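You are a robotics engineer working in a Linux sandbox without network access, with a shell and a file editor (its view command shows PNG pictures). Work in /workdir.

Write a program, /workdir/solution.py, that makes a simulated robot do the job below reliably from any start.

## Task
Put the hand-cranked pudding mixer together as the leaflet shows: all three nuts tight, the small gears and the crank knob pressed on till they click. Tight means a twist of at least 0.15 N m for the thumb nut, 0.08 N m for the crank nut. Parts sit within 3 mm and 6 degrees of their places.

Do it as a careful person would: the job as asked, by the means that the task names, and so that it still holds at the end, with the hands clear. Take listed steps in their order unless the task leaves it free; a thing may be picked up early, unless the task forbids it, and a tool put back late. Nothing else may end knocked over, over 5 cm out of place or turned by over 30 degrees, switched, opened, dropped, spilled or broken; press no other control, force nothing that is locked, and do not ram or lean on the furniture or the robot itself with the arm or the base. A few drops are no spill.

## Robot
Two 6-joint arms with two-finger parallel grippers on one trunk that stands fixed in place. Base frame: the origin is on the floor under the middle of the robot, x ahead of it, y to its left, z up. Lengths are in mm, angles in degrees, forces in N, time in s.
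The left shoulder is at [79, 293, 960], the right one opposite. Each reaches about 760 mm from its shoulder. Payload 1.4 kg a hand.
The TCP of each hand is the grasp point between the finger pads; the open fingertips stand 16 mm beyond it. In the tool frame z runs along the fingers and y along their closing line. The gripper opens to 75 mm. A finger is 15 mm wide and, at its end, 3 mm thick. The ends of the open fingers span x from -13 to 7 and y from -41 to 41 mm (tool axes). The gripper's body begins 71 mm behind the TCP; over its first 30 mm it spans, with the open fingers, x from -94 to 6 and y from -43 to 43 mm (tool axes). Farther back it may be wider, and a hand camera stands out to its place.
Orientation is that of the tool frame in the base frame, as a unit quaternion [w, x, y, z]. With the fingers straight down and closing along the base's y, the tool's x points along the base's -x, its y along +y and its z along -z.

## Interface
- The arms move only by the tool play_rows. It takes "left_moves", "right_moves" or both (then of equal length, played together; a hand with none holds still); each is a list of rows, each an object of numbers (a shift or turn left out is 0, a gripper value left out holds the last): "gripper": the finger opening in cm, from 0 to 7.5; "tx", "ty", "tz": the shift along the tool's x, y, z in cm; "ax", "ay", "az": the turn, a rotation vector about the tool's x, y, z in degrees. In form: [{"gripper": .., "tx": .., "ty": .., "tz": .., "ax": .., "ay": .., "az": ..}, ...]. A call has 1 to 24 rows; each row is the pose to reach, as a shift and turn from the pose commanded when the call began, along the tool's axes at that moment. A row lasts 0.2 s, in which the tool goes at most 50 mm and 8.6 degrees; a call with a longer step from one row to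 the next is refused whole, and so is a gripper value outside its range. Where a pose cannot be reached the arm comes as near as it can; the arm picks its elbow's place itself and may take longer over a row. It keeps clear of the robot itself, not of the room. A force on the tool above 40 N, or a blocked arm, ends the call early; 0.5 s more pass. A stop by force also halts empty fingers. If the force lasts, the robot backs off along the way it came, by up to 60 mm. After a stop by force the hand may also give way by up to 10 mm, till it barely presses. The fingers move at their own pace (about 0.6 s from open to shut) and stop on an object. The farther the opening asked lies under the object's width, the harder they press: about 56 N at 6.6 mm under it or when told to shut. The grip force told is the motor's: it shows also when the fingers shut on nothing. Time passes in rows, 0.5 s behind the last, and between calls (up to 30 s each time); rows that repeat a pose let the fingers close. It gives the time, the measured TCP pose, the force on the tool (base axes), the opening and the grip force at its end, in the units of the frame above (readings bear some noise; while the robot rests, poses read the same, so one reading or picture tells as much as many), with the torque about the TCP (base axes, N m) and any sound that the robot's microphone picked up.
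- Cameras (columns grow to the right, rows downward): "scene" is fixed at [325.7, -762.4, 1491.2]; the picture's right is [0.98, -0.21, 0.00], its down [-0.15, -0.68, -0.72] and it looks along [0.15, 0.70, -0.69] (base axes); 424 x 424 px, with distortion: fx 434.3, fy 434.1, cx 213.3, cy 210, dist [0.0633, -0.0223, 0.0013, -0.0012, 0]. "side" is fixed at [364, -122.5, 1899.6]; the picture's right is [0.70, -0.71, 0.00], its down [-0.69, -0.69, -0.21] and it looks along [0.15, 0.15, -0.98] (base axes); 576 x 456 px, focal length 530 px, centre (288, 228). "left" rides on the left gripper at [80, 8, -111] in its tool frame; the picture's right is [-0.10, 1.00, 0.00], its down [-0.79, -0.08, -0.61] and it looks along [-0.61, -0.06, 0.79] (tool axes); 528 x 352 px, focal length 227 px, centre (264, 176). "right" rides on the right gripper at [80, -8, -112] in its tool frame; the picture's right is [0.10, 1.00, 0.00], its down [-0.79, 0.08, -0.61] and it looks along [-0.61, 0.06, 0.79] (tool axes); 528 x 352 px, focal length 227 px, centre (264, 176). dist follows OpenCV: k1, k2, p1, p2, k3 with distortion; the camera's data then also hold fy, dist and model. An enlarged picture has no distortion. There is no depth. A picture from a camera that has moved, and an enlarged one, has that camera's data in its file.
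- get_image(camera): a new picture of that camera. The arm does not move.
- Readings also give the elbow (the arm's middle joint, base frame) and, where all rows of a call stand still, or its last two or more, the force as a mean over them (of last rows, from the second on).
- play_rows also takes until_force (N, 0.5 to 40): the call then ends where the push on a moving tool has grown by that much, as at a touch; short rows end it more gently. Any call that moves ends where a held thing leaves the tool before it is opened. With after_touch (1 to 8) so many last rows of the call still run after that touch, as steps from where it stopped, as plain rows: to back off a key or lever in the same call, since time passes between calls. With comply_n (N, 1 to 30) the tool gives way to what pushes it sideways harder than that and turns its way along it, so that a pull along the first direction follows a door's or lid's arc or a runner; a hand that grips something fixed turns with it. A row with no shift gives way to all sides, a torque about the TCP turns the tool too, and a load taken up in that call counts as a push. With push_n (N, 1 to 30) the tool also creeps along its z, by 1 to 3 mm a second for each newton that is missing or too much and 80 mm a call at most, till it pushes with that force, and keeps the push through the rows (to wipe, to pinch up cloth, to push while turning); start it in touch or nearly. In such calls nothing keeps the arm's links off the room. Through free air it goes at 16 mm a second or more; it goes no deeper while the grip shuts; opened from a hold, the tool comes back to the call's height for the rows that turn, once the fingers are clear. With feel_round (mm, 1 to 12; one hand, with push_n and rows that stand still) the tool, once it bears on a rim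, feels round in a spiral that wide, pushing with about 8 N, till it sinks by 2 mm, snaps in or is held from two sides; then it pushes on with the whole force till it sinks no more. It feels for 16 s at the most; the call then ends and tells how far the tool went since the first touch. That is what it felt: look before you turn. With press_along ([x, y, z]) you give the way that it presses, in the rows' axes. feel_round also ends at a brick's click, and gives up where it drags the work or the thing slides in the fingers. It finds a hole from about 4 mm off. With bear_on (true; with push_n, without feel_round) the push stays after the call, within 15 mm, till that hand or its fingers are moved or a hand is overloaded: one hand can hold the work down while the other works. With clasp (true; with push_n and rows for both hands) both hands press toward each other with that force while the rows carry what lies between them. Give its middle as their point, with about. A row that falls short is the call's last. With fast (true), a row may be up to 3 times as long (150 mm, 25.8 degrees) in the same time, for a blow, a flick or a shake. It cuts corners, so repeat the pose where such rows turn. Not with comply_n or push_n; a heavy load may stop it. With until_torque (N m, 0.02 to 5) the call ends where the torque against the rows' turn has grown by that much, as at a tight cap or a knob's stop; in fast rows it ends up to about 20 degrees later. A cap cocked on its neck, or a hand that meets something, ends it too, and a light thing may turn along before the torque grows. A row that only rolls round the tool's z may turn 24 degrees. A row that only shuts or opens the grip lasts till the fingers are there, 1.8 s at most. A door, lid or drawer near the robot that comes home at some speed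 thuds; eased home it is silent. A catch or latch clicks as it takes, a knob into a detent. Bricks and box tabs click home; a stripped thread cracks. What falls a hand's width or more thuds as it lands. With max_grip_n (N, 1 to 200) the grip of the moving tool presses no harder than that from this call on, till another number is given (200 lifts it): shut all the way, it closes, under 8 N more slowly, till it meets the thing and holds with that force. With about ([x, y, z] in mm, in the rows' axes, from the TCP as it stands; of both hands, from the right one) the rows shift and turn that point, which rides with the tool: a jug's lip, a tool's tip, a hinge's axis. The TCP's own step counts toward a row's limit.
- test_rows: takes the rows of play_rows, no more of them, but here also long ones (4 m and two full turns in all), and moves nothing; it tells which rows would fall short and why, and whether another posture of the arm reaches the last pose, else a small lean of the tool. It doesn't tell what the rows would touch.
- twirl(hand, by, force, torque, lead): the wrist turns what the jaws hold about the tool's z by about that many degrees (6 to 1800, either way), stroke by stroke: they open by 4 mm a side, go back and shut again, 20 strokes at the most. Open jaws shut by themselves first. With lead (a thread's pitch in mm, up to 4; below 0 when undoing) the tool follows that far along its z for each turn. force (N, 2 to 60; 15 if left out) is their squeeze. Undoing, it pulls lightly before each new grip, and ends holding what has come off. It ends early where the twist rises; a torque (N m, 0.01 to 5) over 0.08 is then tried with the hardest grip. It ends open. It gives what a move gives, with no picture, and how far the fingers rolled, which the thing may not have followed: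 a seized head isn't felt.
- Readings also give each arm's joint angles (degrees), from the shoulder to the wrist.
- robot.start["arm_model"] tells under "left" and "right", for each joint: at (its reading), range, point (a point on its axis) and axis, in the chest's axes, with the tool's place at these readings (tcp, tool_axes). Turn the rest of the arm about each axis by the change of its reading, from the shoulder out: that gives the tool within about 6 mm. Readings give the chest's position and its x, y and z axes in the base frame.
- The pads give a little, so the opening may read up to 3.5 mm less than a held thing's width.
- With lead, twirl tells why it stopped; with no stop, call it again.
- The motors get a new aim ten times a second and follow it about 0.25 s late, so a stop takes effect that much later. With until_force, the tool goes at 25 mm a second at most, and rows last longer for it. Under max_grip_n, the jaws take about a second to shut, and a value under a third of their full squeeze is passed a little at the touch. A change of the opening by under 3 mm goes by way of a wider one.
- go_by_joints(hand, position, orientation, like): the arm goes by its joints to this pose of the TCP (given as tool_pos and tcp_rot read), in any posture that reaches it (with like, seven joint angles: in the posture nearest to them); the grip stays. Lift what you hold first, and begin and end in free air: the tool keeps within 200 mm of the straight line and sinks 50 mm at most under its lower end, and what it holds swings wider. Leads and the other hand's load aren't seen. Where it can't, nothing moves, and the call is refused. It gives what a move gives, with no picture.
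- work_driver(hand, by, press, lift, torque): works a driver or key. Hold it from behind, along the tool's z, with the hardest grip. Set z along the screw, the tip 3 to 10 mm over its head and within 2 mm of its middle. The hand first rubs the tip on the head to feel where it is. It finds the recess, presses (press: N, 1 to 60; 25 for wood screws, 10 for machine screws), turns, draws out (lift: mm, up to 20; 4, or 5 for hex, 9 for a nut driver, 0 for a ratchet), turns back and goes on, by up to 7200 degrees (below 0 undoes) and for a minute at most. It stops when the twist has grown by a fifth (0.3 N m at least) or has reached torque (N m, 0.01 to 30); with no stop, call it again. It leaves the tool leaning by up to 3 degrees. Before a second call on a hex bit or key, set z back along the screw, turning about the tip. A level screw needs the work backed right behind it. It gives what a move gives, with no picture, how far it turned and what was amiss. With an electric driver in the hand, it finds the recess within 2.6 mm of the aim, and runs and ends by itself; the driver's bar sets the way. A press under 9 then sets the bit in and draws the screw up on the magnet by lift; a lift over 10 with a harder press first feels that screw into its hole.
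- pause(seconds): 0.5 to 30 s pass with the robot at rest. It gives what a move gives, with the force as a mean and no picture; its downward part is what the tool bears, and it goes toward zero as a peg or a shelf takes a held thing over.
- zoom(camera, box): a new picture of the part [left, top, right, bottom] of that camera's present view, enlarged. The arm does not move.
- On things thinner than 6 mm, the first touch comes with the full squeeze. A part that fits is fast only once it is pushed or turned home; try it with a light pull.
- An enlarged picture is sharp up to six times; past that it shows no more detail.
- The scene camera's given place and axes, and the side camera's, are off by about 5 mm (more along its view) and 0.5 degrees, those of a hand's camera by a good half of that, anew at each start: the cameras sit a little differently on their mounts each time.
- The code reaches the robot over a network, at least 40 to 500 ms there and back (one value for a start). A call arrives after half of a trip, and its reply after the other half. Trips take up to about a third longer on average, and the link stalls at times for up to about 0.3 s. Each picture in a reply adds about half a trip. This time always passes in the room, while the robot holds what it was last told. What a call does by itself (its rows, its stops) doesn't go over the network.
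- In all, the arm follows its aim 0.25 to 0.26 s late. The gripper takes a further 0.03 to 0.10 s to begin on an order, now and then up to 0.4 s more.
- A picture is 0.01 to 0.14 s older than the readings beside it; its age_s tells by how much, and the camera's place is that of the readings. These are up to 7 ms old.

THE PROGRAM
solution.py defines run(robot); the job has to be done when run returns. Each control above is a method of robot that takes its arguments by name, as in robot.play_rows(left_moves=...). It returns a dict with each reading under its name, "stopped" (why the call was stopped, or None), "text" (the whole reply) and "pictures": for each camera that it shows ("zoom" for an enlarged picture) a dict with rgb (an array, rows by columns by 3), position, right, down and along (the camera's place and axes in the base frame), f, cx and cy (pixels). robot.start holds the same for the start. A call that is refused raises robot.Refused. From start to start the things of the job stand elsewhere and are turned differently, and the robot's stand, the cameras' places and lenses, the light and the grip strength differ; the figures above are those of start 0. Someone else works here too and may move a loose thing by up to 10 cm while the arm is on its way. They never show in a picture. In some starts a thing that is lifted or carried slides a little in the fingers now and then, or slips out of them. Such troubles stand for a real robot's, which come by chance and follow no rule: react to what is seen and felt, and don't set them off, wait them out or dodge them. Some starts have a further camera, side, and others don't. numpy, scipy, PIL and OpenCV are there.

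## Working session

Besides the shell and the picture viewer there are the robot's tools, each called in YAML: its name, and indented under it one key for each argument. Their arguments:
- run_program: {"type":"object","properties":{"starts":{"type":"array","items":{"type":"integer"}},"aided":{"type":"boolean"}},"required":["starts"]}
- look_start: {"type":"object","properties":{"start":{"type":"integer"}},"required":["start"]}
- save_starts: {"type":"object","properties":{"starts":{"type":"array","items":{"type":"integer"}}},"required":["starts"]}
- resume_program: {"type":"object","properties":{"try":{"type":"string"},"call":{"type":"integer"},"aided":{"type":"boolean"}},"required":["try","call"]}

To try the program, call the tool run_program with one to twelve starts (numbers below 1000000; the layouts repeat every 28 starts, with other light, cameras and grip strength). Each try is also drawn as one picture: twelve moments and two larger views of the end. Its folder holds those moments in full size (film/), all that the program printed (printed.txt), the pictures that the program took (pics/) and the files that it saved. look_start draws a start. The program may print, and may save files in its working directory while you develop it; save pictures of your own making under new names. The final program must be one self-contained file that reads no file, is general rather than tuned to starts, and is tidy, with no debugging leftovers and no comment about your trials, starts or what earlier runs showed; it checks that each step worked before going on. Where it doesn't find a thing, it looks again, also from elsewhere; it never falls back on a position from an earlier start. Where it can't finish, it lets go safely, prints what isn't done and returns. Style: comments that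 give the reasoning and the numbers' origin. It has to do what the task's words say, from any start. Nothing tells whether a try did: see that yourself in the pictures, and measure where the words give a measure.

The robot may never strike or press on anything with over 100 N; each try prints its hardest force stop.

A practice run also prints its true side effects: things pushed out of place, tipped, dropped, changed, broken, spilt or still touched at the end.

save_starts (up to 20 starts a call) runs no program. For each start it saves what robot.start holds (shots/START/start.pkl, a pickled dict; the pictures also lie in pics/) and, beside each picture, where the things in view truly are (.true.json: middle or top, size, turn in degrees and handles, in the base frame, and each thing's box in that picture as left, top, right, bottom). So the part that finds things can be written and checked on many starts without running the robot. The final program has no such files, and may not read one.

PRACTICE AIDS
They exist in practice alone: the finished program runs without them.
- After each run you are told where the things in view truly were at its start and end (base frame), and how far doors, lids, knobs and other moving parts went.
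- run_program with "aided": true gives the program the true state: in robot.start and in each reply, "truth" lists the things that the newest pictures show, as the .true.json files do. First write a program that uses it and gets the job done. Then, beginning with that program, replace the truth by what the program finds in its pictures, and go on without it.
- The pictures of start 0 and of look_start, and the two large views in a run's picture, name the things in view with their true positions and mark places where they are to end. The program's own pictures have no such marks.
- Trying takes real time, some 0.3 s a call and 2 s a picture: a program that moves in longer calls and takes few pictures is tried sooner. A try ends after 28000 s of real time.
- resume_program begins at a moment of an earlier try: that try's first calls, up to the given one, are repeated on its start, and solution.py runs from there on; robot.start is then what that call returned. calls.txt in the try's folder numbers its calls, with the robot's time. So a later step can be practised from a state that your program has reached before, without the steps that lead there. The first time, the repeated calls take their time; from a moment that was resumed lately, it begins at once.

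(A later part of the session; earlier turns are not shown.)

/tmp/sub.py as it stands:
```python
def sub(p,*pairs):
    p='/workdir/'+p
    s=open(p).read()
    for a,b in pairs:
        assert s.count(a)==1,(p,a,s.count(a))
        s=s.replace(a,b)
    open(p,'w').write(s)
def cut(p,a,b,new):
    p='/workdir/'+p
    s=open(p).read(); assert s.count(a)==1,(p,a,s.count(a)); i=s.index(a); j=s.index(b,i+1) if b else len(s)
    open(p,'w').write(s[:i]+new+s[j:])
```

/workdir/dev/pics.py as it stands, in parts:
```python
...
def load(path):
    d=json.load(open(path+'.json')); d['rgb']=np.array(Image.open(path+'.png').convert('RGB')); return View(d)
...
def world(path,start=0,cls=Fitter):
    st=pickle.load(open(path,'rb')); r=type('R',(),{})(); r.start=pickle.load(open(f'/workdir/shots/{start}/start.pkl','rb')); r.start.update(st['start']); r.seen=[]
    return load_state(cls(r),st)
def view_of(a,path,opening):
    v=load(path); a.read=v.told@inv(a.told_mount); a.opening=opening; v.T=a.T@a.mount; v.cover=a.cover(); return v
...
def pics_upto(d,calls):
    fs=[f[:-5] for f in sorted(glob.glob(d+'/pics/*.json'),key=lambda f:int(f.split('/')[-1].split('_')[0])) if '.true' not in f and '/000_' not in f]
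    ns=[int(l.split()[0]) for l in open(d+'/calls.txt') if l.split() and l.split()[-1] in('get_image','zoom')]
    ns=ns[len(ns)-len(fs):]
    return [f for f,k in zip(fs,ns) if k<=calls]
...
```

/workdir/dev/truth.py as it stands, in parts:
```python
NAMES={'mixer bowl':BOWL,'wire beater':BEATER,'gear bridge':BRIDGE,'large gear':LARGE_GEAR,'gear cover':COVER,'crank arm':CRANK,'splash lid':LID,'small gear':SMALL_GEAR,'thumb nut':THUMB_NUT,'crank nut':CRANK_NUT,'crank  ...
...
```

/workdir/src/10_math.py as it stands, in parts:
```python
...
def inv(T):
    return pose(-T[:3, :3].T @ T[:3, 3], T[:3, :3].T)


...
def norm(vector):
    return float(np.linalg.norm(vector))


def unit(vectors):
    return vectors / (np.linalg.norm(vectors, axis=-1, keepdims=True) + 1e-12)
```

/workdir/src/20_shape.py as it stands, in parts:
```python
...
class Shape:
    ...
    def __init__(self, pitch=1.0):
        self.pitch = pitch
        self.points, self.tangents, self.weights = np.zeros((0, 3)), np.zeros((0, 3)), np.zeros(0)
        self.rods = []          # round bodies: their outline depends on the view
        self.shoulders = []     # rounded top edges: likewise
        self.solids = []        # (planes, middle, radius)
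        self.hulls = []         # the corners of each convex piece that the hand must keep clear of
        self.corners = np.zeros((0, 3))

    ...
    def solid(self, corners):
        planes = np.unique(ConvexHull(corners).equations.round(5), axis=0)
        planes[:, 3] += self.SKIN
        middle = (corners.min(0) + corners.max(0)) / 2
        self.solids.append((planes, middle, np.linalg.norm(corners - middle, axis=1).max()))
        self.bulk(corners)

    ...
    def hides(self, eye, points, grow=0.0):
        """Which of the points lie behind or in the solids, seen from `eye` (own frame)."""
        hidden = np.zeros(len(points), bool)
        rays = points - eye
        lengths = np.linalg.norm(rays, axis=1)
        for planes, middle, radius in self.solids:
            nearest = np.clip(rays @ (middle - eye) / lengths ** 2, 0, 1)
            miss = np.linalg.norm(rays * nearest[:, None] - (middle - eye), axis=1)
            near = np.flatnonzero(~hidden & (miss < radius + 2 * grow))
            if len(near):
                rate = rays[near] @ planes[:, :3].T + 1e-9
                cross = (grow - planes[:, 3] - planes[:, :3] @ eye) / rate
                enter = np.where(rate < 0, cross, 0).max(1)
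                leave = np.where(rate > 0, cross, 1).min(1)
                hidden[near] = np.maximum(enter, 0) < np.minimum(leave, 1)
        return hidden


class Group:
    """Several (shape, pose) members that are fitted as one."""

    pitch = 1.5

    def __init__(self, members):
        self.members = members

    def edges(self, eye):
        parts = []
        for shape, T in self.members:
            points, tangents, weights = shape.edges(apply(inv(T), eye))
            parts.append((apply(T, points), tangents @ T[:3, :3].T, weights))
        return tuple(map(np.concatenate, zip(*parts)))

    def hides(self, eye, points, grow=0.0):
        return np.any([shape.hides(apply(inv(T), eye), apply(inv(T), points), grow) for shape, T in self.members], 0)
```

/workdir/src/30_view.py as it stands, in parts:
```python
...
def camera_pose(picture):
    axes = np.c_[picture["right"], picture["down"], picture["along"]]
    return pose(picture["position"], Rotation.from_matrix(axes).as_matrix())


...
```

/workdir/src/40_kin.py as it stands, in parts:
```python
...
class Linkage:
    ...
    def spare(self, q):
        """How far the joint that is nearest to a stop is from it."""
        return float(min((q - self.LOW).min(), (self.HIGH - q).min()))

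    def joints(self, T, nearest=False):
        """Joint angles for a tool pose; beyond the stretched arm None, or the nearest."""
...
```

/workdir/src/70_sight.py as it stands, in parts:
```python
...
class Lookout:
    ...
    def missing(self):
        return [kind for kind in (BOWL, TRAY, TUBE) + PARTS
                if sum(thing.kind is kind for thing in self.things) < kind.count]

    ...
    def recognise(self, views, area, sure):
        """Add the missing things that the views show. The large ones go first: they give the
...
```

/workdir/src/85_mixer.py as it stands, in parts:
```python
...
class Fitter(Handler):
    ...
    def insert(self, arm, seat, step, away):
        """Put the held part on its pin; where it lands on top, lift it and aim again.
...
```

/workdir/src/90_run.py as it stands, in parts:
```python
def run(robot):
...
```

```bash
cd /workdir; for f in dev/build.py dev/tap.py dev/state.py dev/truth.py dev/x2.py dev/x1.py dev/pics.py dev/mont.py dev/lib.py dev/log.sh dev/dry.py dev/dry2.sh /tmp/sub.py; do echo "#### $f"; cat $f; done; ls runs | tail -30; du -sh runs
```

```text
#### dev/build.py
#!/usr/bin/env python3
"""build.py [exp.py [state.pkl]]  (dev build)"""
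import sys,glob,pickle,base64,zlib,math
src=''.join(open(f).read() for f in sorted(glob.glob('/workdir/src/*.py')))
src+=''.join(open('/workdir/dev/'+f).read() for f in('tap.py','truth.py','state.py'))
if len(sys.argv)>2:
    raw=open(sys.argv[2],'rb').read(); blob=base64.b64encode(zlib.compress(raw)).decode(); print('call',pickle.loads(raw)['calls'])
    src+=f'BLOB={blob!r}\n'
if len(sys.argv)>1: src+=open(sys.argv[1]).read()
compile(src,'solution','exec'); open('/workdir/solution.py','w').write(src)
#### dev/tap.py

import pickle, time
LIMIT=3400
np.set_printoptions(suppress=True, linewidth=200, precision=2)
def debug(*a):
    with open('debug.txt','a') as f: print(*a,file=f)
class Tap:
    """records calls"""
    def __init__(s, robot):
        s._r = robot; s.start = s.start0 = robot.start; s.Refused = robot.Refused; s.log = [('start', {}, None)]; s.truth = robot.start.get('truth'); s.before=0
        s.seen=list(s.truth or []); s.pics=0; s.every={}
    def __getattr__(s, name):
        f = getattr(s._r, name)
        def g(**kw):
            if time.time()-T0>LIMIT: debug('OUT OF TIME'); raise SystemError('dev time limit')
            try: r = f(**kw)
            except s.Refused as e:
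                debug('REFUSED',name,e); raise
            s.log.append((name, kw, None))
            extra=[l for l in r['text'].split('\n') if not any(k in l for k in('time:','_tool_pos','_tcp_rot','_contact_force','_moment','_grip_','_joint angles','_elbow','chest','joints allow','mean force','.png','age_s','the torque grew','stops so far'))]+([r['stopped']] if r.get('stopped') and 'limit' in r['stopped'] else [])
            if extra and name not in('get_image','zoom'): debug('   >>',len(s.log)-1+s.before,name,' | '.join(extra)[:400])
            if r.get('truth'):
                s.truth = r['truth']; names={t['name'] for t in s.truth}
                s.seen=list(s.truth)+[t for t in s.seen if t['name'] not in names]
                for t in s.truth: s.every[t['name'],tuple(t['centre'][:2])]=t
            s.last=r
            return r
        return g
#### dev/state.py
import base64, zlib
KINDS={k.name:k for k in PARTS+(BOWL,TRAY,TUBE)}
def dump(L,tag):
    th=L.things
    d=dict(things=[(t.kind.name,t.T,t.home,t.tight) for t in th],mounted=[th.index(t) for t in L.mounted],
        start={k:L.robot.start0[k] for k in('arm_model','chest position')},busy=L.arms.index(L.busy),tried=[(k.name,T) for k,T in L.tried],
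        arms=[dict({k:getattr(a,k) for k in('errors','aim','lag','tries','mount','told_mount','hold','read','opening')},held=th.index(a.held) if a.held in th else None,
                   grip=a.grip and dict(vars(a.grip),kind=a.grip.kind.name)) for a in L.arms],
        attrs={k:v for k,v in vars(L).items() if isinstance(v,(int,float,bool,np.ndarray,np.floating))})
    n=len(L.robot.log)-1+L.robot.before
    d['calls']=n; pickle.dump(d,open(f'state_{tag}.pkl','wb')); debug('== STATE',tag,'call',n,'t',round(time.time()-T0))
def load_state(L,d,live=False):
    L.things=[]
    for n,T,home,tight in d['things']:
        t=Thing(KINDS[n],pose(T[:3,3],Rotation.from_matrix(T[:3,:3]).as_matrix())); t.home,t.tight=home,tight; L.things.append(t)
    L.mounted=[L.things[i] for i in d['mounted']]; L.busy=L.arms[d['busy']]; L.tried=[(KINDS[n],T) for n,T in d['tried']]
    L.bowl=[t for t in L.things if t.kind is BOWL][0]; vars(L).update(d['attrs'])
    for a,s in zip(L.arms,d['arms']):
        vars(a).update({k:v for k,v in s.items() if not(live and k in('read','opening'))}); a.held=None if s['held'] is None else L.things[s['held']]; a.told_mounts=[a.told_mount]
        if s['grip']: a.grip=Grip.__new__(Grip); vars(a.grip).update(s['grip'],kind=KINDS[s['grip']['kind']])
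    return L
def restore(cls,robot,blob):
    d=pickle.loads(zlib.decompress(base64.b64decode(blob)))
    st=dict(robot._r.pause(seconds=0.5)); st.update(d['start'])
    st['pictures']={n:robot._r.get_image(camera=n)['pictures'][n] for n in('left','right')}
    robot.start=robot.start0=st; robot.before=d['calls']+3
    return load_state(cls(robot),d,True)
def truth_near(L,kind,seat):
    T=L.robot.seen; b=[t for t in T if t['name']=='mixer bowl']
    if not b: return None
    b=b[0]
    yaw=b['yaw']+np.clip(wrap(yaw_of(L.bowl.T)-b['yaw'],180),-.5,.5)+180*(abs(wrap(yaw_of(L.bowl.T)-b['yaw']))>90)
    B=inv(upright(np.array(b['centre'])-[0,0,56],yaw))
    c=[(gap(B@shifted(true_thing(t).T,(t['centre'][2]-t['size'][2]/2-t['foot_top_z'][0])*UP),seat),t) for t in T if NAMES.get(t['name']) is kind]
    if not c: return None
    g,t=min(c,key=lambda p:norm(p[0][:3]))
    return f"{g[:3].round(1)} y{round(g[5])} t{t['tilt']}"+(f" BOWLTILT {b['tilt']}" if b['tilt'] else '')
T0=time.time(); NT=[0]
def on_trouble(L):
    NT[0]+=1; dump(L,f'trouble{NT[0]}')
    debug('   truth:','; '.join(f"{t['name']} {t['centre']} y{t['yaw']} t{t['tilt']}" for t in L.robot.seen if t['name'] in NAMES and (t['tilt']>4 or NAMES[t['name']] in L.missing() or t['name']=='mixer bowl' or any(a.held and a.held.kind is NAMES[t['name']] for a in L.arms))))
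def surveyed(L):
    dump(L,'surveyed')
    tr=[t for t in L.robot.every.values() if t['name'] in NAMES]; b=[t for t in tr if t['name']=='mixer bowl']
    if b:
        off=L.bowl.T[:3,3]+56*UP-b[0]['centre']; tr=[true_thing(t,off) for t in tr]; out=[]
        for t in L.things:
            e=min([(round(norm((t.T-x.T)[:2,3])),round(wrap(yaw_of(t.T)-yaw_of(x.T),t.kind.period or 1e-6)*(t.kind.period>20))) for x in tr if x.kind is t.kind]+[(999,0)])
            if t.kind is not TUBE and (e[0]>4 or abs(e[1])>4): out.append(f'{t.kind.name} {e}')
        debug('SURVEY off:',out,'missing',[k.name for k in L.missing()])
def final_truth(L):
    if not L.robot.truth: return
    L.robot.get_image(camera='scene')
    for t in L.mounted: debug('FINAL',t.kind.name,truth_near(L,t.kind,inv(L.bowl.T)@t.T))
def from_truth(L):
    """skip the survey"""
    L.robot.get_image(camera='scene')
    tr=[t for t in L.robot.every.values() if t['name'] in NAMES]; b=[t for t in tr if t['name']=='mixer bowl'][0]
    off=L.bowl.T[:3,3]+56*UP-b['centre']
    for t in tr[::-1]:
        th=true_thing(t,off)
        if sum(x.kind is th.kind for x in L.things)<th.kind.count and not any(overlap(th,x) for x in L.things): L.things.append(th)
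    for k in L.missing():
        if k.handles: debug('NOT IN TRUTH',k.name); k.count=sum(x.kind is k for x in L.things)
#### dev/truth.py
NAMES={'mixer bowl':BOWL,'wire beater':BEATER,'gear bridge':BRIDGE,'large gear':LARGE_GEAR,'gear cover':COVER,'crank arm':CRANK,'splash lid':LID,'small gear':SMALL_GEAR,'thumb nut':THUMB_NUT,'crank nut':CRANK_NUT,'crank knob':KNOB,'grey lid tray':TRAY,'grey gear tray':TRAY}
def true_thing(t,off=(0,0,0)):
    k=NAMES[t['name']]; c={CRANK:[22,0,0],LID:[0,64,0]}.get(k,[0,0,0])
    return Thing(k,upright([*(np.array(t['centre'])+off)[:2],t['foot_top_z'][0]],t['yaw'])@pose(-np.array(c,float)))
#### dev/x2.py
_sq=Fitter.square_crank
def _sq2(self,step):
    if not hasattr(self,'did'):
        self.did=1; seat=self.seats_of(step)[0]; debug('ASKEW0',round(wrap(yaw_of(seat),180),1)); self.turn_crank(seat,12)
    _sq(self,step)
Fitter.square_crank=_sq2
#### dev/x1.py
def trials(L,arm,seat,step,away):
    def rise():
        clear = step.entry + 7 - L.offset(arm.T @ arm.hold, seat)[2]
        arm.play(arm.line(shifted(arm.aim, (clear + arm.read[2, 3] - arm.aim[2, 3]) * UP), 4))
    def tool(T): return L.bowl.T@T@inv(arm.hold)
    rng=np.random.default_rng(1)
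    for k in range(18):
        mode=k%3; err=np.r_[rng.normal(0,.5,2),0]; s=shifted(seat,err); res=[]
        if mode==0:
            L.align(arm,s,step.entry+5,1); o=L.lower(arm,s,step.entry-7); res.append(round(o[2],1))
            if o[2]>6.5: L.wiggle(arm); o=L.sight_offset(arm,s); res.append(round(o[2],1))
        else:
            tip=(0,6,10)[mode]; t=s@pose([-2.5,0,0],rot([0,-tip,0])); x=(L.bowl.T@s)[:3,0]
            L.align(arm,t,step.entry+5,1); o=L.lower(arm,t,step.entry-5); res.append(round(o[2],1))
            arm.play(arm.line(shifted(arm.aim,7*x),1.5)); o=L.sight_offset(arm,s); res.append(o[:3].round(1).tolist())
            part=arm.T@arm.hold; turn=gap(nudged(part,np.r_[0,0,0,tip*(L.bowl.T@s)[:3,1]])@inv(arm.hold),arm.T)
            arm.play([nudged(arm.aim,turn*f) for f in np.linspace(.15,1,7)]+[nudged(arm.aim,turn+np.r_[-3*x,0,0,0]*f) for f in(.5,1,1)])
            o=L.sight_offset(arm,s); res.append(o[:3].round(1).tolist())
            if o[2]>6.5: L.wiggle(arm); o=L.sight_offset(arm,s); res.append(round(o[2],1))
        debug('TRIAL',mode,o[2]<6.5,res,err[:2].round(1),L.bowl.T[:2,3].round(1))
        rise()
    raise SystemError
def run(robot):
    robot=Tap(robot); L=Fitter(robot); L.learn_arms(); from_truth(L)
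    try:
        for step in (STEPS[1],STEPS[4],STEPS[5]): L.persist(lambda:L.do(step))
        L.insert=lambda *a: trials(L,*a)
        L.persist(lambda:L.do(STEPS[6]))
    except (Trouble,SystemError) as e: debug('END',e)
#### dev/pics.py
exec(open('/workdir/dev/orb.py').read())
KK={k.name:k for k in PARTS+(BOWL,TRAY,TUBE)}
def load(path):
    d=json.load(open(path+'.json')); d['rgb']=np.array(Image.open(path+'.png').convert('RGB')); return View(d)
exec(open('/workdir/dev/tap.py').read().split('def debug')[0]); exec(open('/workdir/dev/truth.py').read()); exec(open('/workdir/dev/state.py').read())
def world(path,start=0,cls=Fitter):
    st=pickle.load(open(path,'rb')); r=type('R',(),{})(); r.start=pickle.load(open(f'/workdir/shots/{start}/start.pkl','rb')); r.start.update(st['start']); r.seen=[]
    return load_state(cls(r),st)
def view_of(a,path,opening):
    v=load(path); a.read=v.told@inv(a.told_mount); a.opening=opening; v.T=a.T@a.mount; v.cover=a.cover(); return v
def debug(*a): print(*a)
def pics_upto(d,calls):
    fs=[f[:-5] for f in sorted(glob.glob(d+'/pics/*.json'),key=lambda f:int(f.split('/')[-1].split('_')[0])) if '.true' not in f and '/000_' not in f]
    ns=[int(l.split()[0]) for l in open(d+'/calls.txt') if l.split() and l.split()[-1] in('get_image','zoom')]
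    ns=ns[len(ns)-len(fs):]
    return [f for f,k in zip(fs,ns) if k<=calls]
def at_state(run,tag,n=2,back=0):
    d=f'/workdir/runs/{run}'; L=world(f'{d}/state_{tag}.pkl'); fs=pics_upto(d,pickle.load(open(f'{d}/state_{tag}.pkl','rb'))['calls'])
    a=L.busy; fs=fs[len(fs)-n-back:len(fs)-back]
    return L,a,[view_of(a,f,a.opening) for f in fs]
def overlay(L,a,v,up=1,gain=1,extra=()):
    items=[(L.mixer(),L.bowl.T)]+([(a.held.shape,v.T@inv(a.mount)@a.hold)] if a.held else [])+list(extra)
    v=copy.copy(v); v.cover=v.cover[:1]
    return draw(v,items,up,gain=gain)
#### dev/mont.py
import sys
from PIL import Image, ImageDraw
def mont(files,out,cols=3,size=None):
    ims=[Image.open(f).convert('RGB') if isinstance(f,str) else Image.fromarray(f) for f in files]
    if size: ims=[i.resize((int(i.size[0]*size),int(i.size[1]*size)),Image.LANCZOS) for i in ims]
    w=max(i.size[0] for i in ims); h=max(i.size[1] for i in ims)
    W=Image.new('RGB',(w*min(cols,len(ims)),h*((len(ims)+cols-1)//cols)))
    for k,(i,f) in enumerate(zip(ims,files)):
        if isinstance(f,str): ImageDraw.Draw(i).text((2,2),f.split('/')[-1][:-4],fill='yellow')
        W.paste(i,((k%cols)*w,(k//cols)*h))
    W.save(out)
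if __name__=='__main__':
    mont(sys.argv[3:],'/tmp/a.png',int(sys.argv[1]),float(sys.argv[2]))
#### dev/lib.py
import glob, pickle, json, sys, os
_src=''.join(open(f).read() for f in sorted(glob.glob('/workdir/src/*.py')))
exec(compile(_src,'src','exec'))
from PIL import Image, ImageDraw
sys.path.insert(0,'/workdir/dev')
from mont import mont
def draw(view,items,up=1,things=(),gain=1.0):
    im=np.clip(view.rgb*float(gain),0,255).astype(np.uint8)
    im=cv2.resize(im,None,fx=up,fy=up,interpolation=cv2.INTER_CUBIC)
    for k,(shape,T) in enumerate(items):
        p,t,w=view.outline(shape,T,list(things)+[i for j,i in enumerate(items) if j!=k])
        if len(p)==0: continue
        for u in (view.pixels(apply(T,p))+.5)*up-.5:
            cv2.circle(im,(int(round(u[0]*16)),int(round(u[1]*16))),8*(up>1)+4,[(255,0,255),(255,255,0),(0,255,255)][k%3],-1,cv2.LINE_AA,4)
    return im
def quat_pose(p,q): return pose(p,Rotation.from_quat([q[1],q[2],q[3],q[0]]).as_matrix())
def topview(view,T,z,ext,res,gain=1.):
    xs=np.arange(ext[0],ext[1],res); ys=np.arange(ext[3],ext[2],-res)
    X,Y=np.meshgrid(xs,ys); P=apply(T,np.stack([X,Y,0*X+z],-1))
    return np.clip(sample(view.rgb,view.pixels(P))*float(gain),0,255).astype(np.uint8)
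#### dev/log.sh
#!/bin/bash
# log.sh run_start  -> the main events
grep -E "^(FETCH|ASIDE|WORKPLACE|BOWL|TROUBLE|   truth|SURVEY|SEATED|WIND|THE END|bearer|== STATE trouble|Traceback)|STUCK" runs/$1/debug.txt | awk '/^STUCK/{n++;next}{if(n)print "  stuck x" n; n=0; print}' | sed 's/  */ /g; s/\[ /[/g; s/ \]/]/g' | cut -c1-${2:-200}
#### dev/dry.py
"""dry.py first last [seed]: the whole job without physics or pictures, to try the planning"""
exec(open('/workdir/dev/pics.py').read())
import traceback
LOG=[]
def debug(*a):
    if a and a[0] in('FETCH','ASIDE','WORKPLACE','WIND','TROUBLE','RIGHT','TURN'): LOG.append(' '.join(map(str,a)))
def dump(*a): pass
def on_trouble(*a): pass
def truth_near(*a): pass
def fake_play(s,aims,opening=None,after=0,**o):
    for A in aims:
        q=s.linkage.joints(A)
        if q is None or s.linkage.spare(q)<-2: LOG.append(f'  UNREACHABLE aim {A[:3,3].round()} {traceback.extract_stack()[-3].name}/{traceback.extract_stack()[-2].name} {None if q is None else q.round()}'); break
    s.rows=getattr(s,'rows',0)+len(aims)
    if aims: s.aim=s.read=aims[-1]
    if opening is not None: s.opening=opening if opening else s.want-1
Arm.play=fake_play; Arm.rest=lambda s,seconds=0:None; Arm.close_up=lambda s,*a:None; Arm.picture=lambda s,*a:None; Arm.want=5
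class Dry(Fitter):
    def look_at(s,*a,**k): return True
    def sight_mixer(s,*a,**k): return True
    def sight_held(s,*a,**k): return True
    def sight_both(s,*a,**k): return True
    def sight_seated(s,*a,**k): return None
    def search(s,view,thing,*a,**k): return Fit(thing.T,1)
    def pick(s,thing,arm,grip): arm.want=grip.width; return super().pick(thing,arm,grip)
    def sight_offset(s,*a): pass
    def insert(s,arm,seat,step,away):
        if step.kind is CRANK: s.hook_on(arm,seat,step,0)
        s.align(arm,seat,step.entry+5,1,away); s.lower(arm,seat,step.rest)
    def square_crank(s,step): s.turn_crank(s.seats_of(step)[0],10); s.turn_crank(s.seats_of(step)[0],0)
    def wind(s,nut,step):
        seat=min(step.seats,key=lambda seat:norm(s.offset(nut.T,seat)[:3])); arm,grip,first,last=s.winding(seat,nut.kind)
        if first-last<150 or grip.tilt: debug('WIND',arm.name,grip.tilt,round(first-last))
        s.go(arm,shifted(levelled(s.bowl.T@seat,first),(step.rest+20)*UP)@inv(grip.hold),grip.gape); nut.tight=True; nut.T=s.bowl.T@seat
def layout(n,seed=0):
    r=type('R',(),{})(); r.start=pickle.load(open(f'/workdir/shots/{n}/start.pkl','rb')); r.seen=[]
    L=Dry(r); seen={}
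    for f in glob.glob(f'/workdir/shots/{n}/pics/*.true.json')+glob.glob(f'/workdir/runs/*_start{n}/pics/0*.true.json'):
        d=json.load(open(f))
        for t in d if isinstance(d,list) else d.get('things',[]):
            if t['name'] in NAMES and sum(k[0]==NAMES[t['name']].name for k in seen)<NAMES[t['name']].count and not any(k[0]==NAMES[t['name']].name and norm(np.subtract(k[1],t['centre']))<5 for k in seen): seen[NAMES[t['name']].name,tuple(t['centre'])]=t
    L.things=[true_thing(t) for t in seen.values()]; L.bowl=[t for t in L.things if t.kind is BOWL][0]; L.middle=L.bowl.T[:3,3].copy(); L.furthest=L.middle[0]+100
    rng=np.random.default_rng(seed*100+n)
    def drop(th,near,rad):
        rel=Relief([t for t in L.things if t is not th])
        for _ in range(3000):
            p=np.array([*(near[:2]+rng.uniform(-rad,rad,2)),0]); p[2]=rel.under(p); T=upright(p,rng.uniform(0,360))
            if p[2]<TABLE+5 and L.middle[0]-300<p[0]<L.middle[0]+150 and rel.under(apply(T,th.kind.points),10).max()<p[2]+.5: th.T=th.home=T; return True
    for k in L.missing():
        if k.handles:
            while k in L.missing(): th=Thing(k,np.eye(4)); drop(th,L.middle+[-100,0,0],250); L.things.append(th)
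    if seed:
        for i in rng.permutation(len(L.loose()))[:5]: th=L.loose()[i]; drop(th,th.T[:3,3],80)
    for a in L.arms: a.reply={a.name+'_grip_force':0}
    L.busy=L.arms[0]
    for a in L.arms: L.park(a)
    return L
if __name__=='__main__':
  for n in range(int(sys.argv[1]),int(sys.argv[2])+1):
    LOG.clear(); t0=time.time(); L=layout(n,int(sys.argv[3]) if len(sys.argv)>3 else 0); res='ok'
    try:
        for step in STEPS:
            for k in range(3):
                try: L.do(step); break
                except Trouble as e:
                    LOG.append('TROUBLE '+str(e)+' in '+'/'.join(f.name for f in traceback.extract_tb(e.__traceback__)[2:]))
                    if k==2: raise
                    L.free_hand(); L.find_mixer()
                    if L.workplace is not None and not L.at_workplace(): L.workplace=None
        for a in L.arms: L.park(a)
    except Trouble as e: res='FAIL '+str(e)+' in '+'/'.join(f.name for f in traceback.extract_tb(e.__traceback__)[2:])
    print(n,res,'asides',sum(l.startswith('ASIDE') for l in LOG),'rows',sum(getattr(a,'rows',0) for a in L.arms),round(time.time()-t0),'s',flush=True)
    for l in LOG:
        if l.startswith(('  UNR','WIND','TROUBLE')) or res!='ok' and l in LOG[-3:] or os.environ.get('V'): print('    ',l)
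#### dev/dry2.sh
#!/bin/bash
cd /workdir
OMP_NUM_THREADS=1 timeout 560 python3 dev/dry.py 0 9 $1 > /tmp/d0.txt 2>&1 &
OMP_NUM_THREADS=1 timeout 560 python3 dev/dry.py 10 19 $1 > /tmp/d1.txt 2>&1; wait; cat /tmp/d0.txt /tmp/d1.txt | awk '/^[0-9]+ ok/{printf "%s:%s ", $1,$4; next}{print "\n" $0}' | grep -v '^$' | cut -c1-200
#### /tmp/sub.py
def sub(p,*pairs):
    p='/workdir/'+p
    s=open(p).read()
    for a,b in pairs:
        assert s.count(a)==1,(p,a,s.count(a))
        s=s.replace(a,b)
    open(p,'w').write(s)
def cut(p,a,b,new):
    p='/workdir/'+p
    s=open(p).read(); assert s.count(a)==1,(p,a,s.count(a)); i=s.index(a); j=s.index(b,i+1) if b else len(s)
    open(p,'w').write(s[:i]+new+s[j:])
033_start11
033_start14
033_start29
033_start34
033_start35
033_start4
033_start40
033_start44
033_start46
033_start59
034_start11
034_start2
034_start5
034_start8
035_start1
035_start10
035_start4
035_start7
036_start0
036_start1
036_start12
036_start13
036_start14
036_start16
036_start18
036_start19
036_start3
036_start4
036_start6
036_start9
3.0G	runs
```

```bash
cd /workdir; ls runs/036_start12 | head -50; ls runs/036_start12/film; dev/log.sh 036_start12 160; df -h /workdir | tail -1
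```

```text
calls.txt
debug.txt
film
film.png
pics
printed.txt
solution.py
state_beater0.pkl
state_beater1.pkl
state_bridge0.pkl
state_cover0.pkl
state_crankarm0.pkl
state_crankknob0.pkl
state_cranknut0.pkl
state_cranknut1t.pkl
state_largegear0.pkl
state_smallgear0.pkl
state_smallgear1.pkl
state_splashlid0.pkl
state_splashlid1.pkl
state_surveyed.pkl
state_thumbnut0.pkl
state_thumbnut1.pkl
state_thumbnut1t.pkl
state_thumbnut2t.pkl
state_trouble1.pkl
state_trouble2.pkl
00_0s.png
01_43s.png
02_94s.png
03_190s.png
04_303s.png
05_479s.png
06_743s.png
07_920s.png
08_1139s.png
09_1406s.png
10_1734s.png
11_1942s.png
SURVEY off: [] missing []
WORKPLACE 5.6 [644. 41. 720.] [404. 56. 720.] 91 ['cover', 'beater', 'crank knob', 'small gear']
ASIDE cover [388. 28. 720.] right 0 0 12.1 [560. -220. 724.] 71
ASIDE small gear [457. 144. 720.] left 0 0 1.3 [380. 240. 720.] 19
ASIDE beater [487. -43. 720.] left 20 0 5.1 [560. 280. 724.] 40
ASIDE crank knob [497. 16. 720.] left 0 0 2.6 [380. 300. 720.] 120
BOWL [0.37 -2.23 0.55 0.3 -0.12 -2.19]
FETCH beater [377. -431. 720.] right 0 0.3
 stuck x1
SEATED beater 0.85 [0.46 0.18 -0.99 -0.02 -0.14 0.55] true [0. -0.6 0.] y1 t0
FETCH beater [560. 280. 723.] left 0 0.4
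TROUBLE the beater is just out of reach in this grip
== STATE trouble1 call 248 t 1471
 truth: mixer bowl [402.0, 60.0, 776.0] y-91.0 t0
FETCH beater [560. 280. 723.] left 0 0.4
SEATED beater 0.85 [-0.38 -0.6 -1.17 -0.21 0.11 -0.38] true [-0. 0.7 0.] y90 t0
FETCH bridge [468. 347. 724.] left 0 0.2
SEATED bridge 0.79 [0.12 0.66 0.13 -0.77 -0.02 -0.14] true [-0. 1. 0.] y-180 t0
FETCH thumb nut [518. -164. 724.] right 0 0.5
SEATED thumb nut 0.88 [-0.37 -0.81 0.5 0.31 -0.13 1.73] true [-0.2 0.2 0.] y-109 t0
WIND right 0 220
FETCH thumb nut [633. -419. 720.] right 30 4.0
SEATED thumb nut 0.85 [-0.65 -0.33 0.36 0.18 0.12 -0.75] true [0.3 -0.2 0.] y-151 t0
WIND left 0 220
TROUBLE the bowl is not where it was
== STATE trouble2 call 588 t 2262
 truth: mixer bowl [401.0, 45.0, 776.0] y-101.0 t0
WORKPLACE 0.1 [403. 38. 720.] [403. 53. 720.] 79 []
WIND left 0 220
FETCH small gear [380. 240. 719.] left 0 0.2
SEATED small gear 0.72 [-0.92 -1.09 -0.1 0.87 0.04 -0.11] true [-0.7 -0.3 0.5] y-120 t0
FETCH small gear [487. -210. 724.] right 10 2.1
SEATED small gear 0.74 [0.41 -0.82 0.36 0.26 0.03 -0.33] true [-0.1 -0.9 0.5] y0 t0
FETCH large gear [564. -343. 724.] right 10 1.8
SEATED large gear 0.8 [0.22 -0.23 -0.86 -0.03 -0.13 -0.32] true [-0. 0. -0.] y-120 t0
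FETCH cover [559. -221. 724.] right 10 1.7
SEATED cover 0.87 [0.33 -0.08 -0.38 0.1 0.18 0.02] true [0. 0. -0.5] y180 t0
bearer 0.69 [-0.39 0.22 0.74 0.06 0.04 -5.62]
FETCH crank arm [455. -435. 720.] right 10 1.2
 stuck x1
SEATED crank arm 0.83 [0.36 -0.08 0.11 1.15 1.51 -0.22] true [2.3 -0.7 0.] y0 t2
FETCH crank nut [503. 161. 720.] left 0 0.2
SEATED crank nut 0.88 [0.04 1.02 0.54 -0.02 -0.39 -0.43] true [-0.1 1. 0.] y170 t0
WIND left 10 220
bearer 0.65 [0.22 0.44 0.92 0.61 0.71 1.77]
FETCH crank knob [380. 299. 719.] left 0 0.0
 stuck x1
SEATED crank knob 0.8 [0.17 0.35 0.51 0.24 1.93 1.62] true [0.8 1.3 -0.3] y71 t2
bearer 0.6 [-0.89 0.79 1.64 0.08 0.87 2.37]
bearer 0.65 [-0.54 -1.19 -1.52 -0.78 0.02 11.78]
bearer 0.67 [-0.39 -1.23 -1.68 -0.6 -0.01 -8.86]
FETCH splash lid [634. 404. 724.] left 0 2.0
SEATED splash lid 0.85 [0.3 0.75 0.28 0.75 0.14 0.15] true [1. 0.8 -0.5] y0 t0
ASIDE splash lid [599. 386. 724.] left 30 0 3.8 [416. 337. 724.] -87
FETCH splash lid [417. 339. 724.] left 10 2.3
SEATED splash lid 0.7 [-1.63 0.06 -0.45 0.22 -0.16 0.18] true [-1.1 0.2 -0.5] y0 t0
THE END []
/dev/vda        252G  4.5G   77G   6% /
```

```bash
cd /workdir; ls start0/pics; python3 dev/mont.py 2 1.5 start0/pics/000_scene.png start0/pics/000_side.png start0/pics/000_left.png start0/pics/000_right.png
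```

```text
000_left.json
000_left.png
000_right.json
000_right.png
000_scene.json
000_scene.png
000_side.json
000_side.png
```

View /tmp/a.png

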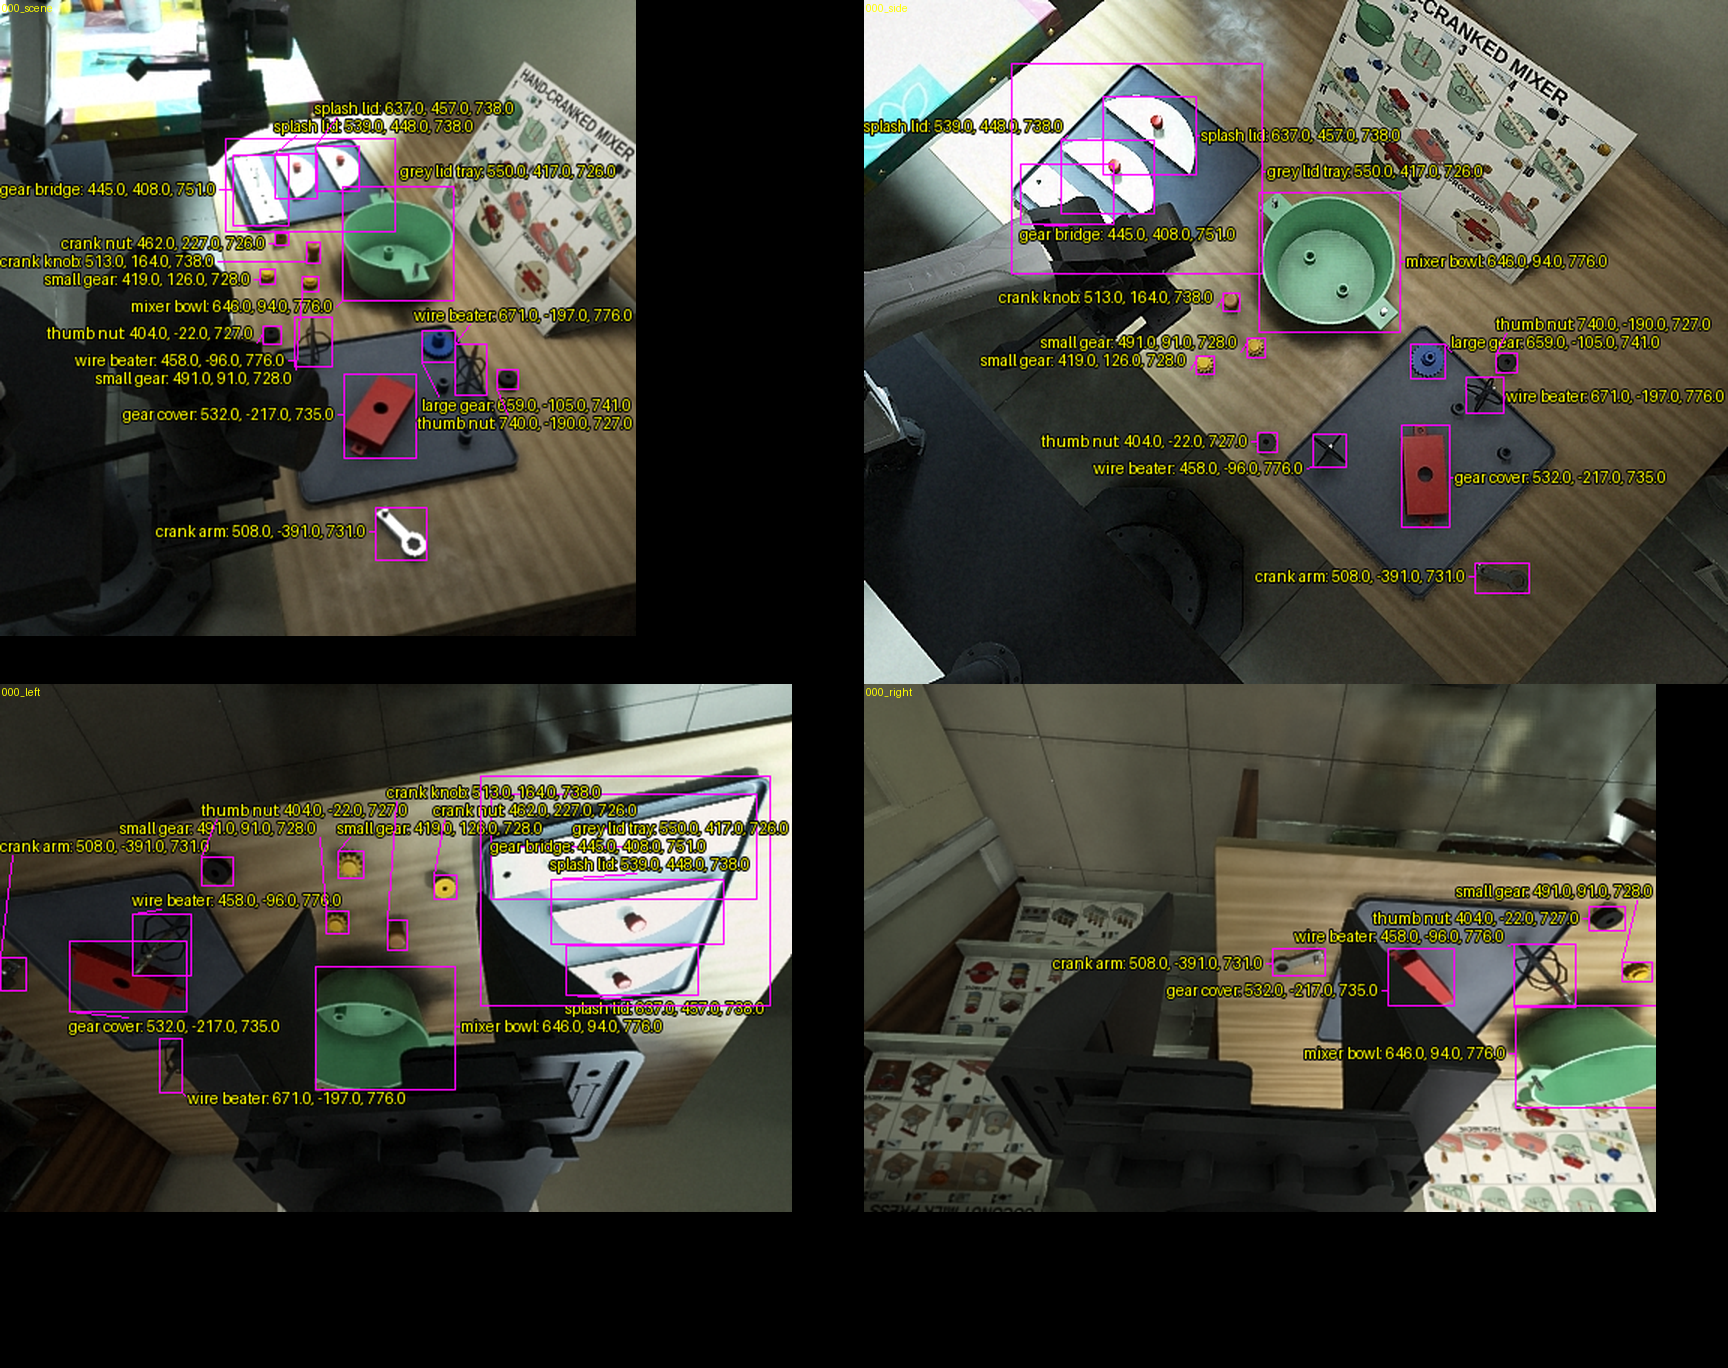

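```bash
cd /workdir; cat > dev/surv.py <<'EOF'
"""surv.py run [prof]: the survey again from its pictures"""
exec(open('/workdir/dev/pics.py').read())
import resource
def survey_views(run):
    d=f'/workdir/runs/{run}'
    if os.path.exists(d+'/state_surveyed.pkl'):
        L=world(d+'/state_surveyed.pkl'); n=pickle.load(open(d+'/state_surveyed.pkl','rb'))['calls']
    fs=pics_upto(d,n); out=[]
    for f in fs:
        j=json.load(open(f+'.json'))
        if 'zoom' in f and abs(j['f']/227-2)<.25 and abs(j['cy']-352)<6:
            a=L.arms[int(j['position'][1]<0)] if 'camera' not in j else [x for x in L.arms if x.name==j['camera']][0]
            out.append((f,j))
    return L,out
if __name__=='__main__':
    L,out=survey_views(sys.argv[1]); print(len(out)); print(out[0])
EOF
python3 dev/surv.py 036_start12; sed -n 60,75p runs/036_start12/calls.txt; cat dev/orb.py | head -12
```

```text
40
('/workdir/runs/036_start12/pics/070_zoom', {'position': [481.4, 348.3, 956.1], 'right': [0.0222, 0.9966, 0.0801], 'down': [0.4138, -0.0822, 0.9067], 'along': [0.9101, 0.013, -0.4142], 'f': 454.5, 'cx': 528.0, 'cy': 352.0, 'age_s': 0.049})
60 94.8 s zoom
61 97.0 s play_rows
62 97.3 s zoom
63 97.8 s zoom
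64 100.0 s play_rows
65 100.2 s zoom
66 100.6 s zoom
67 103.3 s play_rows
68 103.5 s zoom
69 103.9 s zoom
70 106.2 s play_rows
71 106.4 s zoom
72 106.8 s zoom
73 108.9 s play_rows
74 109.2 s zoom
75 109.5 s zoom
exec(open('/workdir/dev/lib.py').read()); exec(open('/workdir/dev/ba.py').read())
np.set_printoptions(suppress=True,linewidth=250,precision=2)
def orbits(name,runs=None):
    """[(truth pose, [views])]"""
    res=[]
    for f in sorted(glob.glob('/workdir/runs/*/out.pkl')):
        if runs and not any(r in f for r in runs): continue
        out=pickle.load(open(f,'rb'))
        if not isinstance(out,dict) or 'off' not in out: continue
        O=[o for o in out['orbit'] if o[2]['name']==name]
        if not O: continue
        t=O[0][2]; T=upright([*(np.array(t['centre'])+out['off'])[:2],t['foot_top_z'][0]],t['yaw'])
```

```bash
cd /workdir; cat > dev/surv.py <<'EOF'
"""surv.py run [prof]: the survey again from its pictures"""
exec(open('/workdir/dev/pics.py').read())
import resource
def survey_views(run,tag='surveyed'):
    d=f'/workdir/runs/{run}'
    L=world(d+f'/state_{tag}.pkl'); n=pickle.load(open(d+f'/state_{tag}.pkl','rb'))['calls']
    F={a.name:json.load(open(f'{d}/pics/000_{a.name}.json'))['f'] for a in L.arms}
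    out=[]
    for f in pics_upto(d,n):
        j=json.load(open(f+'.json'))
        if 'zoom' in f and abs(j['cy']-352)<1 and min(abs(j['cx']),abs(j['cx']-528))<1:
            def cost(a):
                q=a.linkage.joints(camera_pose(j)@inv(a.told_mount)); 
                return (q is None or a.linkage.spare(q)<0)*100+abs(j['f']-2*F[a.name])*5+norm(np.array(j['position'])-a.linkage.base)/1000
            out.append(view_of(min(L.arms,key=cost),f,75))
    return L,out
def truths(run):
    seen={}
    for f in sorted(glob.glob(f'/workdir/runs/{run}/pics/0*.true.json')):
        d=json.load(open(f))
        for t in d if isinstance(d,list) else d.get('things',[]):
            if t['name'] in NAMES: seen[t['name'],tuple(t['centre'])]=t
    return list(seen.values())
if __name__=='__main__':
    L,views=survey_views(sys.argv[1]); print(len(views),resource.getrusage(0).ru_maxrss//1024,'MB')
    old=L.things; L.things=[L.bowl]; t0=time.process_time()
    area = L.middle[[0, 0, 1, 1]] + [-330, 260, -620, 560]
    if len(sys.argv)>2:
        import cProfile,pstats; cProfile.run('L.recognise(views[:40],area,0.5)','/tmp/prof'); pstats.Stats('/tmp/prof').sort_stats('cumtime').print_stats(22)
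    else: L.recognise(views[:40],area,0.5)
    print(round(time.process_time()-t0),'s',resource.getrusage(0).ru_maxrss//1024,'MB',[k.name for k in L.missing()])
EOF
ls runs/036_start12/pics | head -12; OMP_NUM_THREADS=1 timeout 500 python3 dev/surv.py 036_start12 p | cut -c1-150
```

```text
000_left.json
000_left.png
000_right.json
000_right.png
000_scene.json
000_scene.png
000_side.json
000_side.png
004_scene.json
004_scene.png
005_side.json
005_side.png
40 115 MB
  seen tray 0.7 [ 550. -255.  720.] 90 
  seen tray 0.61 [570. 352. 720.] 93 
  seen tray 0.41 [860. 372. 720.] 1 SPARE
  seen tray 0.4 [876. 360. 720.] 91 SPARE
  seen tray 0.38 [876. 360. 720.] 91 SPARE
  seen tray 0.36 [ 825. -359.  720.] 173 SPARE
  seen cover 0.88 [388.  28. 720.] 86 
  seen bridge 0.87 [468. 347. 724.] 93 
  seen splash lid 0.86 [599. 386. 724.] -87 
  seen splash lid 0.51 [634. 404. 724.] 92 
  seen cover 0.46 [325. 115. 720.] 92 SPARE
  seen cover 0.37 [321.  12. 720.] 90 SPARE
  seen beater 0.79 [487. -43. 720.] 10 
  seen thumb nut 0.77 [ 518. -164.  724.] 7 
  seen thumb nut 0.76 [ 633. -419.  720.] 1 
  seen crank nut 0.75 [503. 161. 720.] 17 
  seen small gear 0.69 [ 487. -210.  724.] 17 
  seen holder tube 0.69 [ 640. -246.  724.] 0 
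  seen crank arm 0.69 [ 455. -435.  720.] -76 
  seen large gear 0.69 [ 564. -343.  724.] -14 
  seen holder tube 0.68 [ 639. -338.  724.] 0 
  seen crank knob 0.67 [497.  16. 720.] 0 
  seen small gear 0.65 [457. 144. 720.] 4 
  seen beater 0.64 [ 377. -431.  720.] 27 
  seen crank knob 0.48 [ 614. -412.  720.] 0 SPARE
  seen crank knob 0.44 [ 614. -412.  720.] 0 SPARE
  seen crank knob 0.41 [ 499. -174.  724.] 0 SPARE
  seen crank nut 0.39 [858.  37. 720.] 11 SPARE
Thu Dec 24 03:57:25 2026    /tmp/prof

         57198365 function calls (57198281 primitive calls) in 158.010 seconds

   Ordered by: cumulative time
   List reduced from 331 to 22 due to restriction <22>

   ncalls  tottime  percall  cumtime  percall filename:lineno(function)
        1    0.000    0.000  158.010  158.010 {built-in method builtins.exec}
        1    0.000    0.000  158.010  158.010 <string>:1(<module>)
        1    0.004    0.004  158.010  158.010 src:1669(recognise)
       12    7.580    0.632   83.327    6.944 src:1449(guesses)
   167650   19.619    0.000   75.740    0.000 src:645(agreement)
      312    0.054    0.000   74.651    0.239 src:1655(confirm)
     1485    0.537    0.000   62.537    0.042 src:1720(search)
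     3090    3.389    0.001   41.815    0.014 src:732(fit)
  2005843   35.854    0.000   35.854    0.000 {method 'reduce' of 'numpy.ufunc' objects}
    22100    0.023    0.000   33.854    0.002 src:744(<genexpr>)
    12030    0.443    0.000   33.832    0.003 src:715(edge_terms)
    13515    0.284    0.000   24.508    0.002 src:666(outline)
   167650    2.998    0.000   23.855    0.000 src:630(grain)
    21041    0.977    0.000   22.697    0.001 src:614(shows)
    65130    9.025    0.000   20.377    0.000 src:215(hides)
   204220   12.536    0.000   12.536    0.000 {remap}
   378814    0.197    0.000   10.325    0.000 {method 'sum' of 'numpy.ndarray' objects}
    12030    2.201    0.000    8.877    0.001 src:678(steps_near)


162 s 563 MB []
```

```bash
cd /workdir; cp -r src /tmp/src_bak4; cat > /tmp/e.py <<'EOF'
import sys; sys.path.insert(0,'/tmp')
from sub import *
sub('src/10_math.py',
('''def unit(vectors):
    return vectors / (np.linalg.norm(vectors, axis=-1, keepdims=True) + 1e-12)
''','''def lengths(vectors):
    return np.sqrt(np.einsum("...i,...i", vectors, vectors))


def unit(vectors):
    return vectors / (lengths(vectors)[..., None] + 1e-12)
'''))
sub('src/20_shape.py',
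('''        self.solids = []        # (planes, middle, radius)
''','''        self.solids = []        # the planes of each
        self.balls = np.zeros((0, 4))       # the middle and the radius of a ball round each
'''),
('''        self.solids.append((planes, middle, np.linalg.norm(corners - middle, axis=1).max()))
''','''        self.solids.append(planes)
        self.balls = np.r_[self.balls, [[*middle, lengths(corners - middle).max()]]]
'''))
cut('src/20_shape.py','''        hidden = np.zeros(len(points), bool)
        rays''','''

class Group''','''        hidden = np.zeros(len(points), bool)
        rays, middles = points - eye, self.balls[:, :3] - eye
        along = middles @ unit(rays).T
        nearest = np.clip(along, 0, lengths(rays))
        grazes = nearest * (2 * along - nearest) > (lengths(middles) ** 2 - (self.balls[:, 3] + 2 * grow) ** 2)[:, None]
        for k in np.flatnonzero(grazes.any(1)):
            planes, near = self.solids[k], np.flatnonzero(grazes[k] & ~hidden)
            rate = planes[:, :3] @ rays[near].T + 1e-9
            cross = (grow - planes[:, 3] - planes[:, :3] @ eye)[:, None] / rate
            hidden[near] = np.where(rate < 0, cross, 0).max(0) < np.where(rate > 0, cross, 1).min(0)
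        return hidden
''')
EOF
python3 /tmp/e.py; grep -n "np.linalg.norm" src/*.py | cut -c1-170
```

```text
src/10_math.py:79:    return float(np.linalg.norm(vector))
src/27_parts.py:205:        self.extent = np.linalg.norm(self.rim - self.middle, axis=1).max()
src/30_view.py:105:            parts /= np.linalg.norm(parts, axis=2, keepdims=True) + 0.15 ** 2
src/30_view.py:156:        slope = np.linalg.norm(profile[:, 2:] - profile[:, :-2], axis=2)
src/30_view.py:157:        askew = np.linalg.norm(after - before, axis=2)[:, 1:-1] / 1.5
src/30_view.py:245:        scores[np.linalg.norm(poses[:, :3, 3] - poses[best, :3, 3], axis=1) < apart] = 0
src/65_plan.py:160:        from_middle, from_ears = (np.linalg.norm(points - these, axis=2).min(0) for these in (middles, ears))
```

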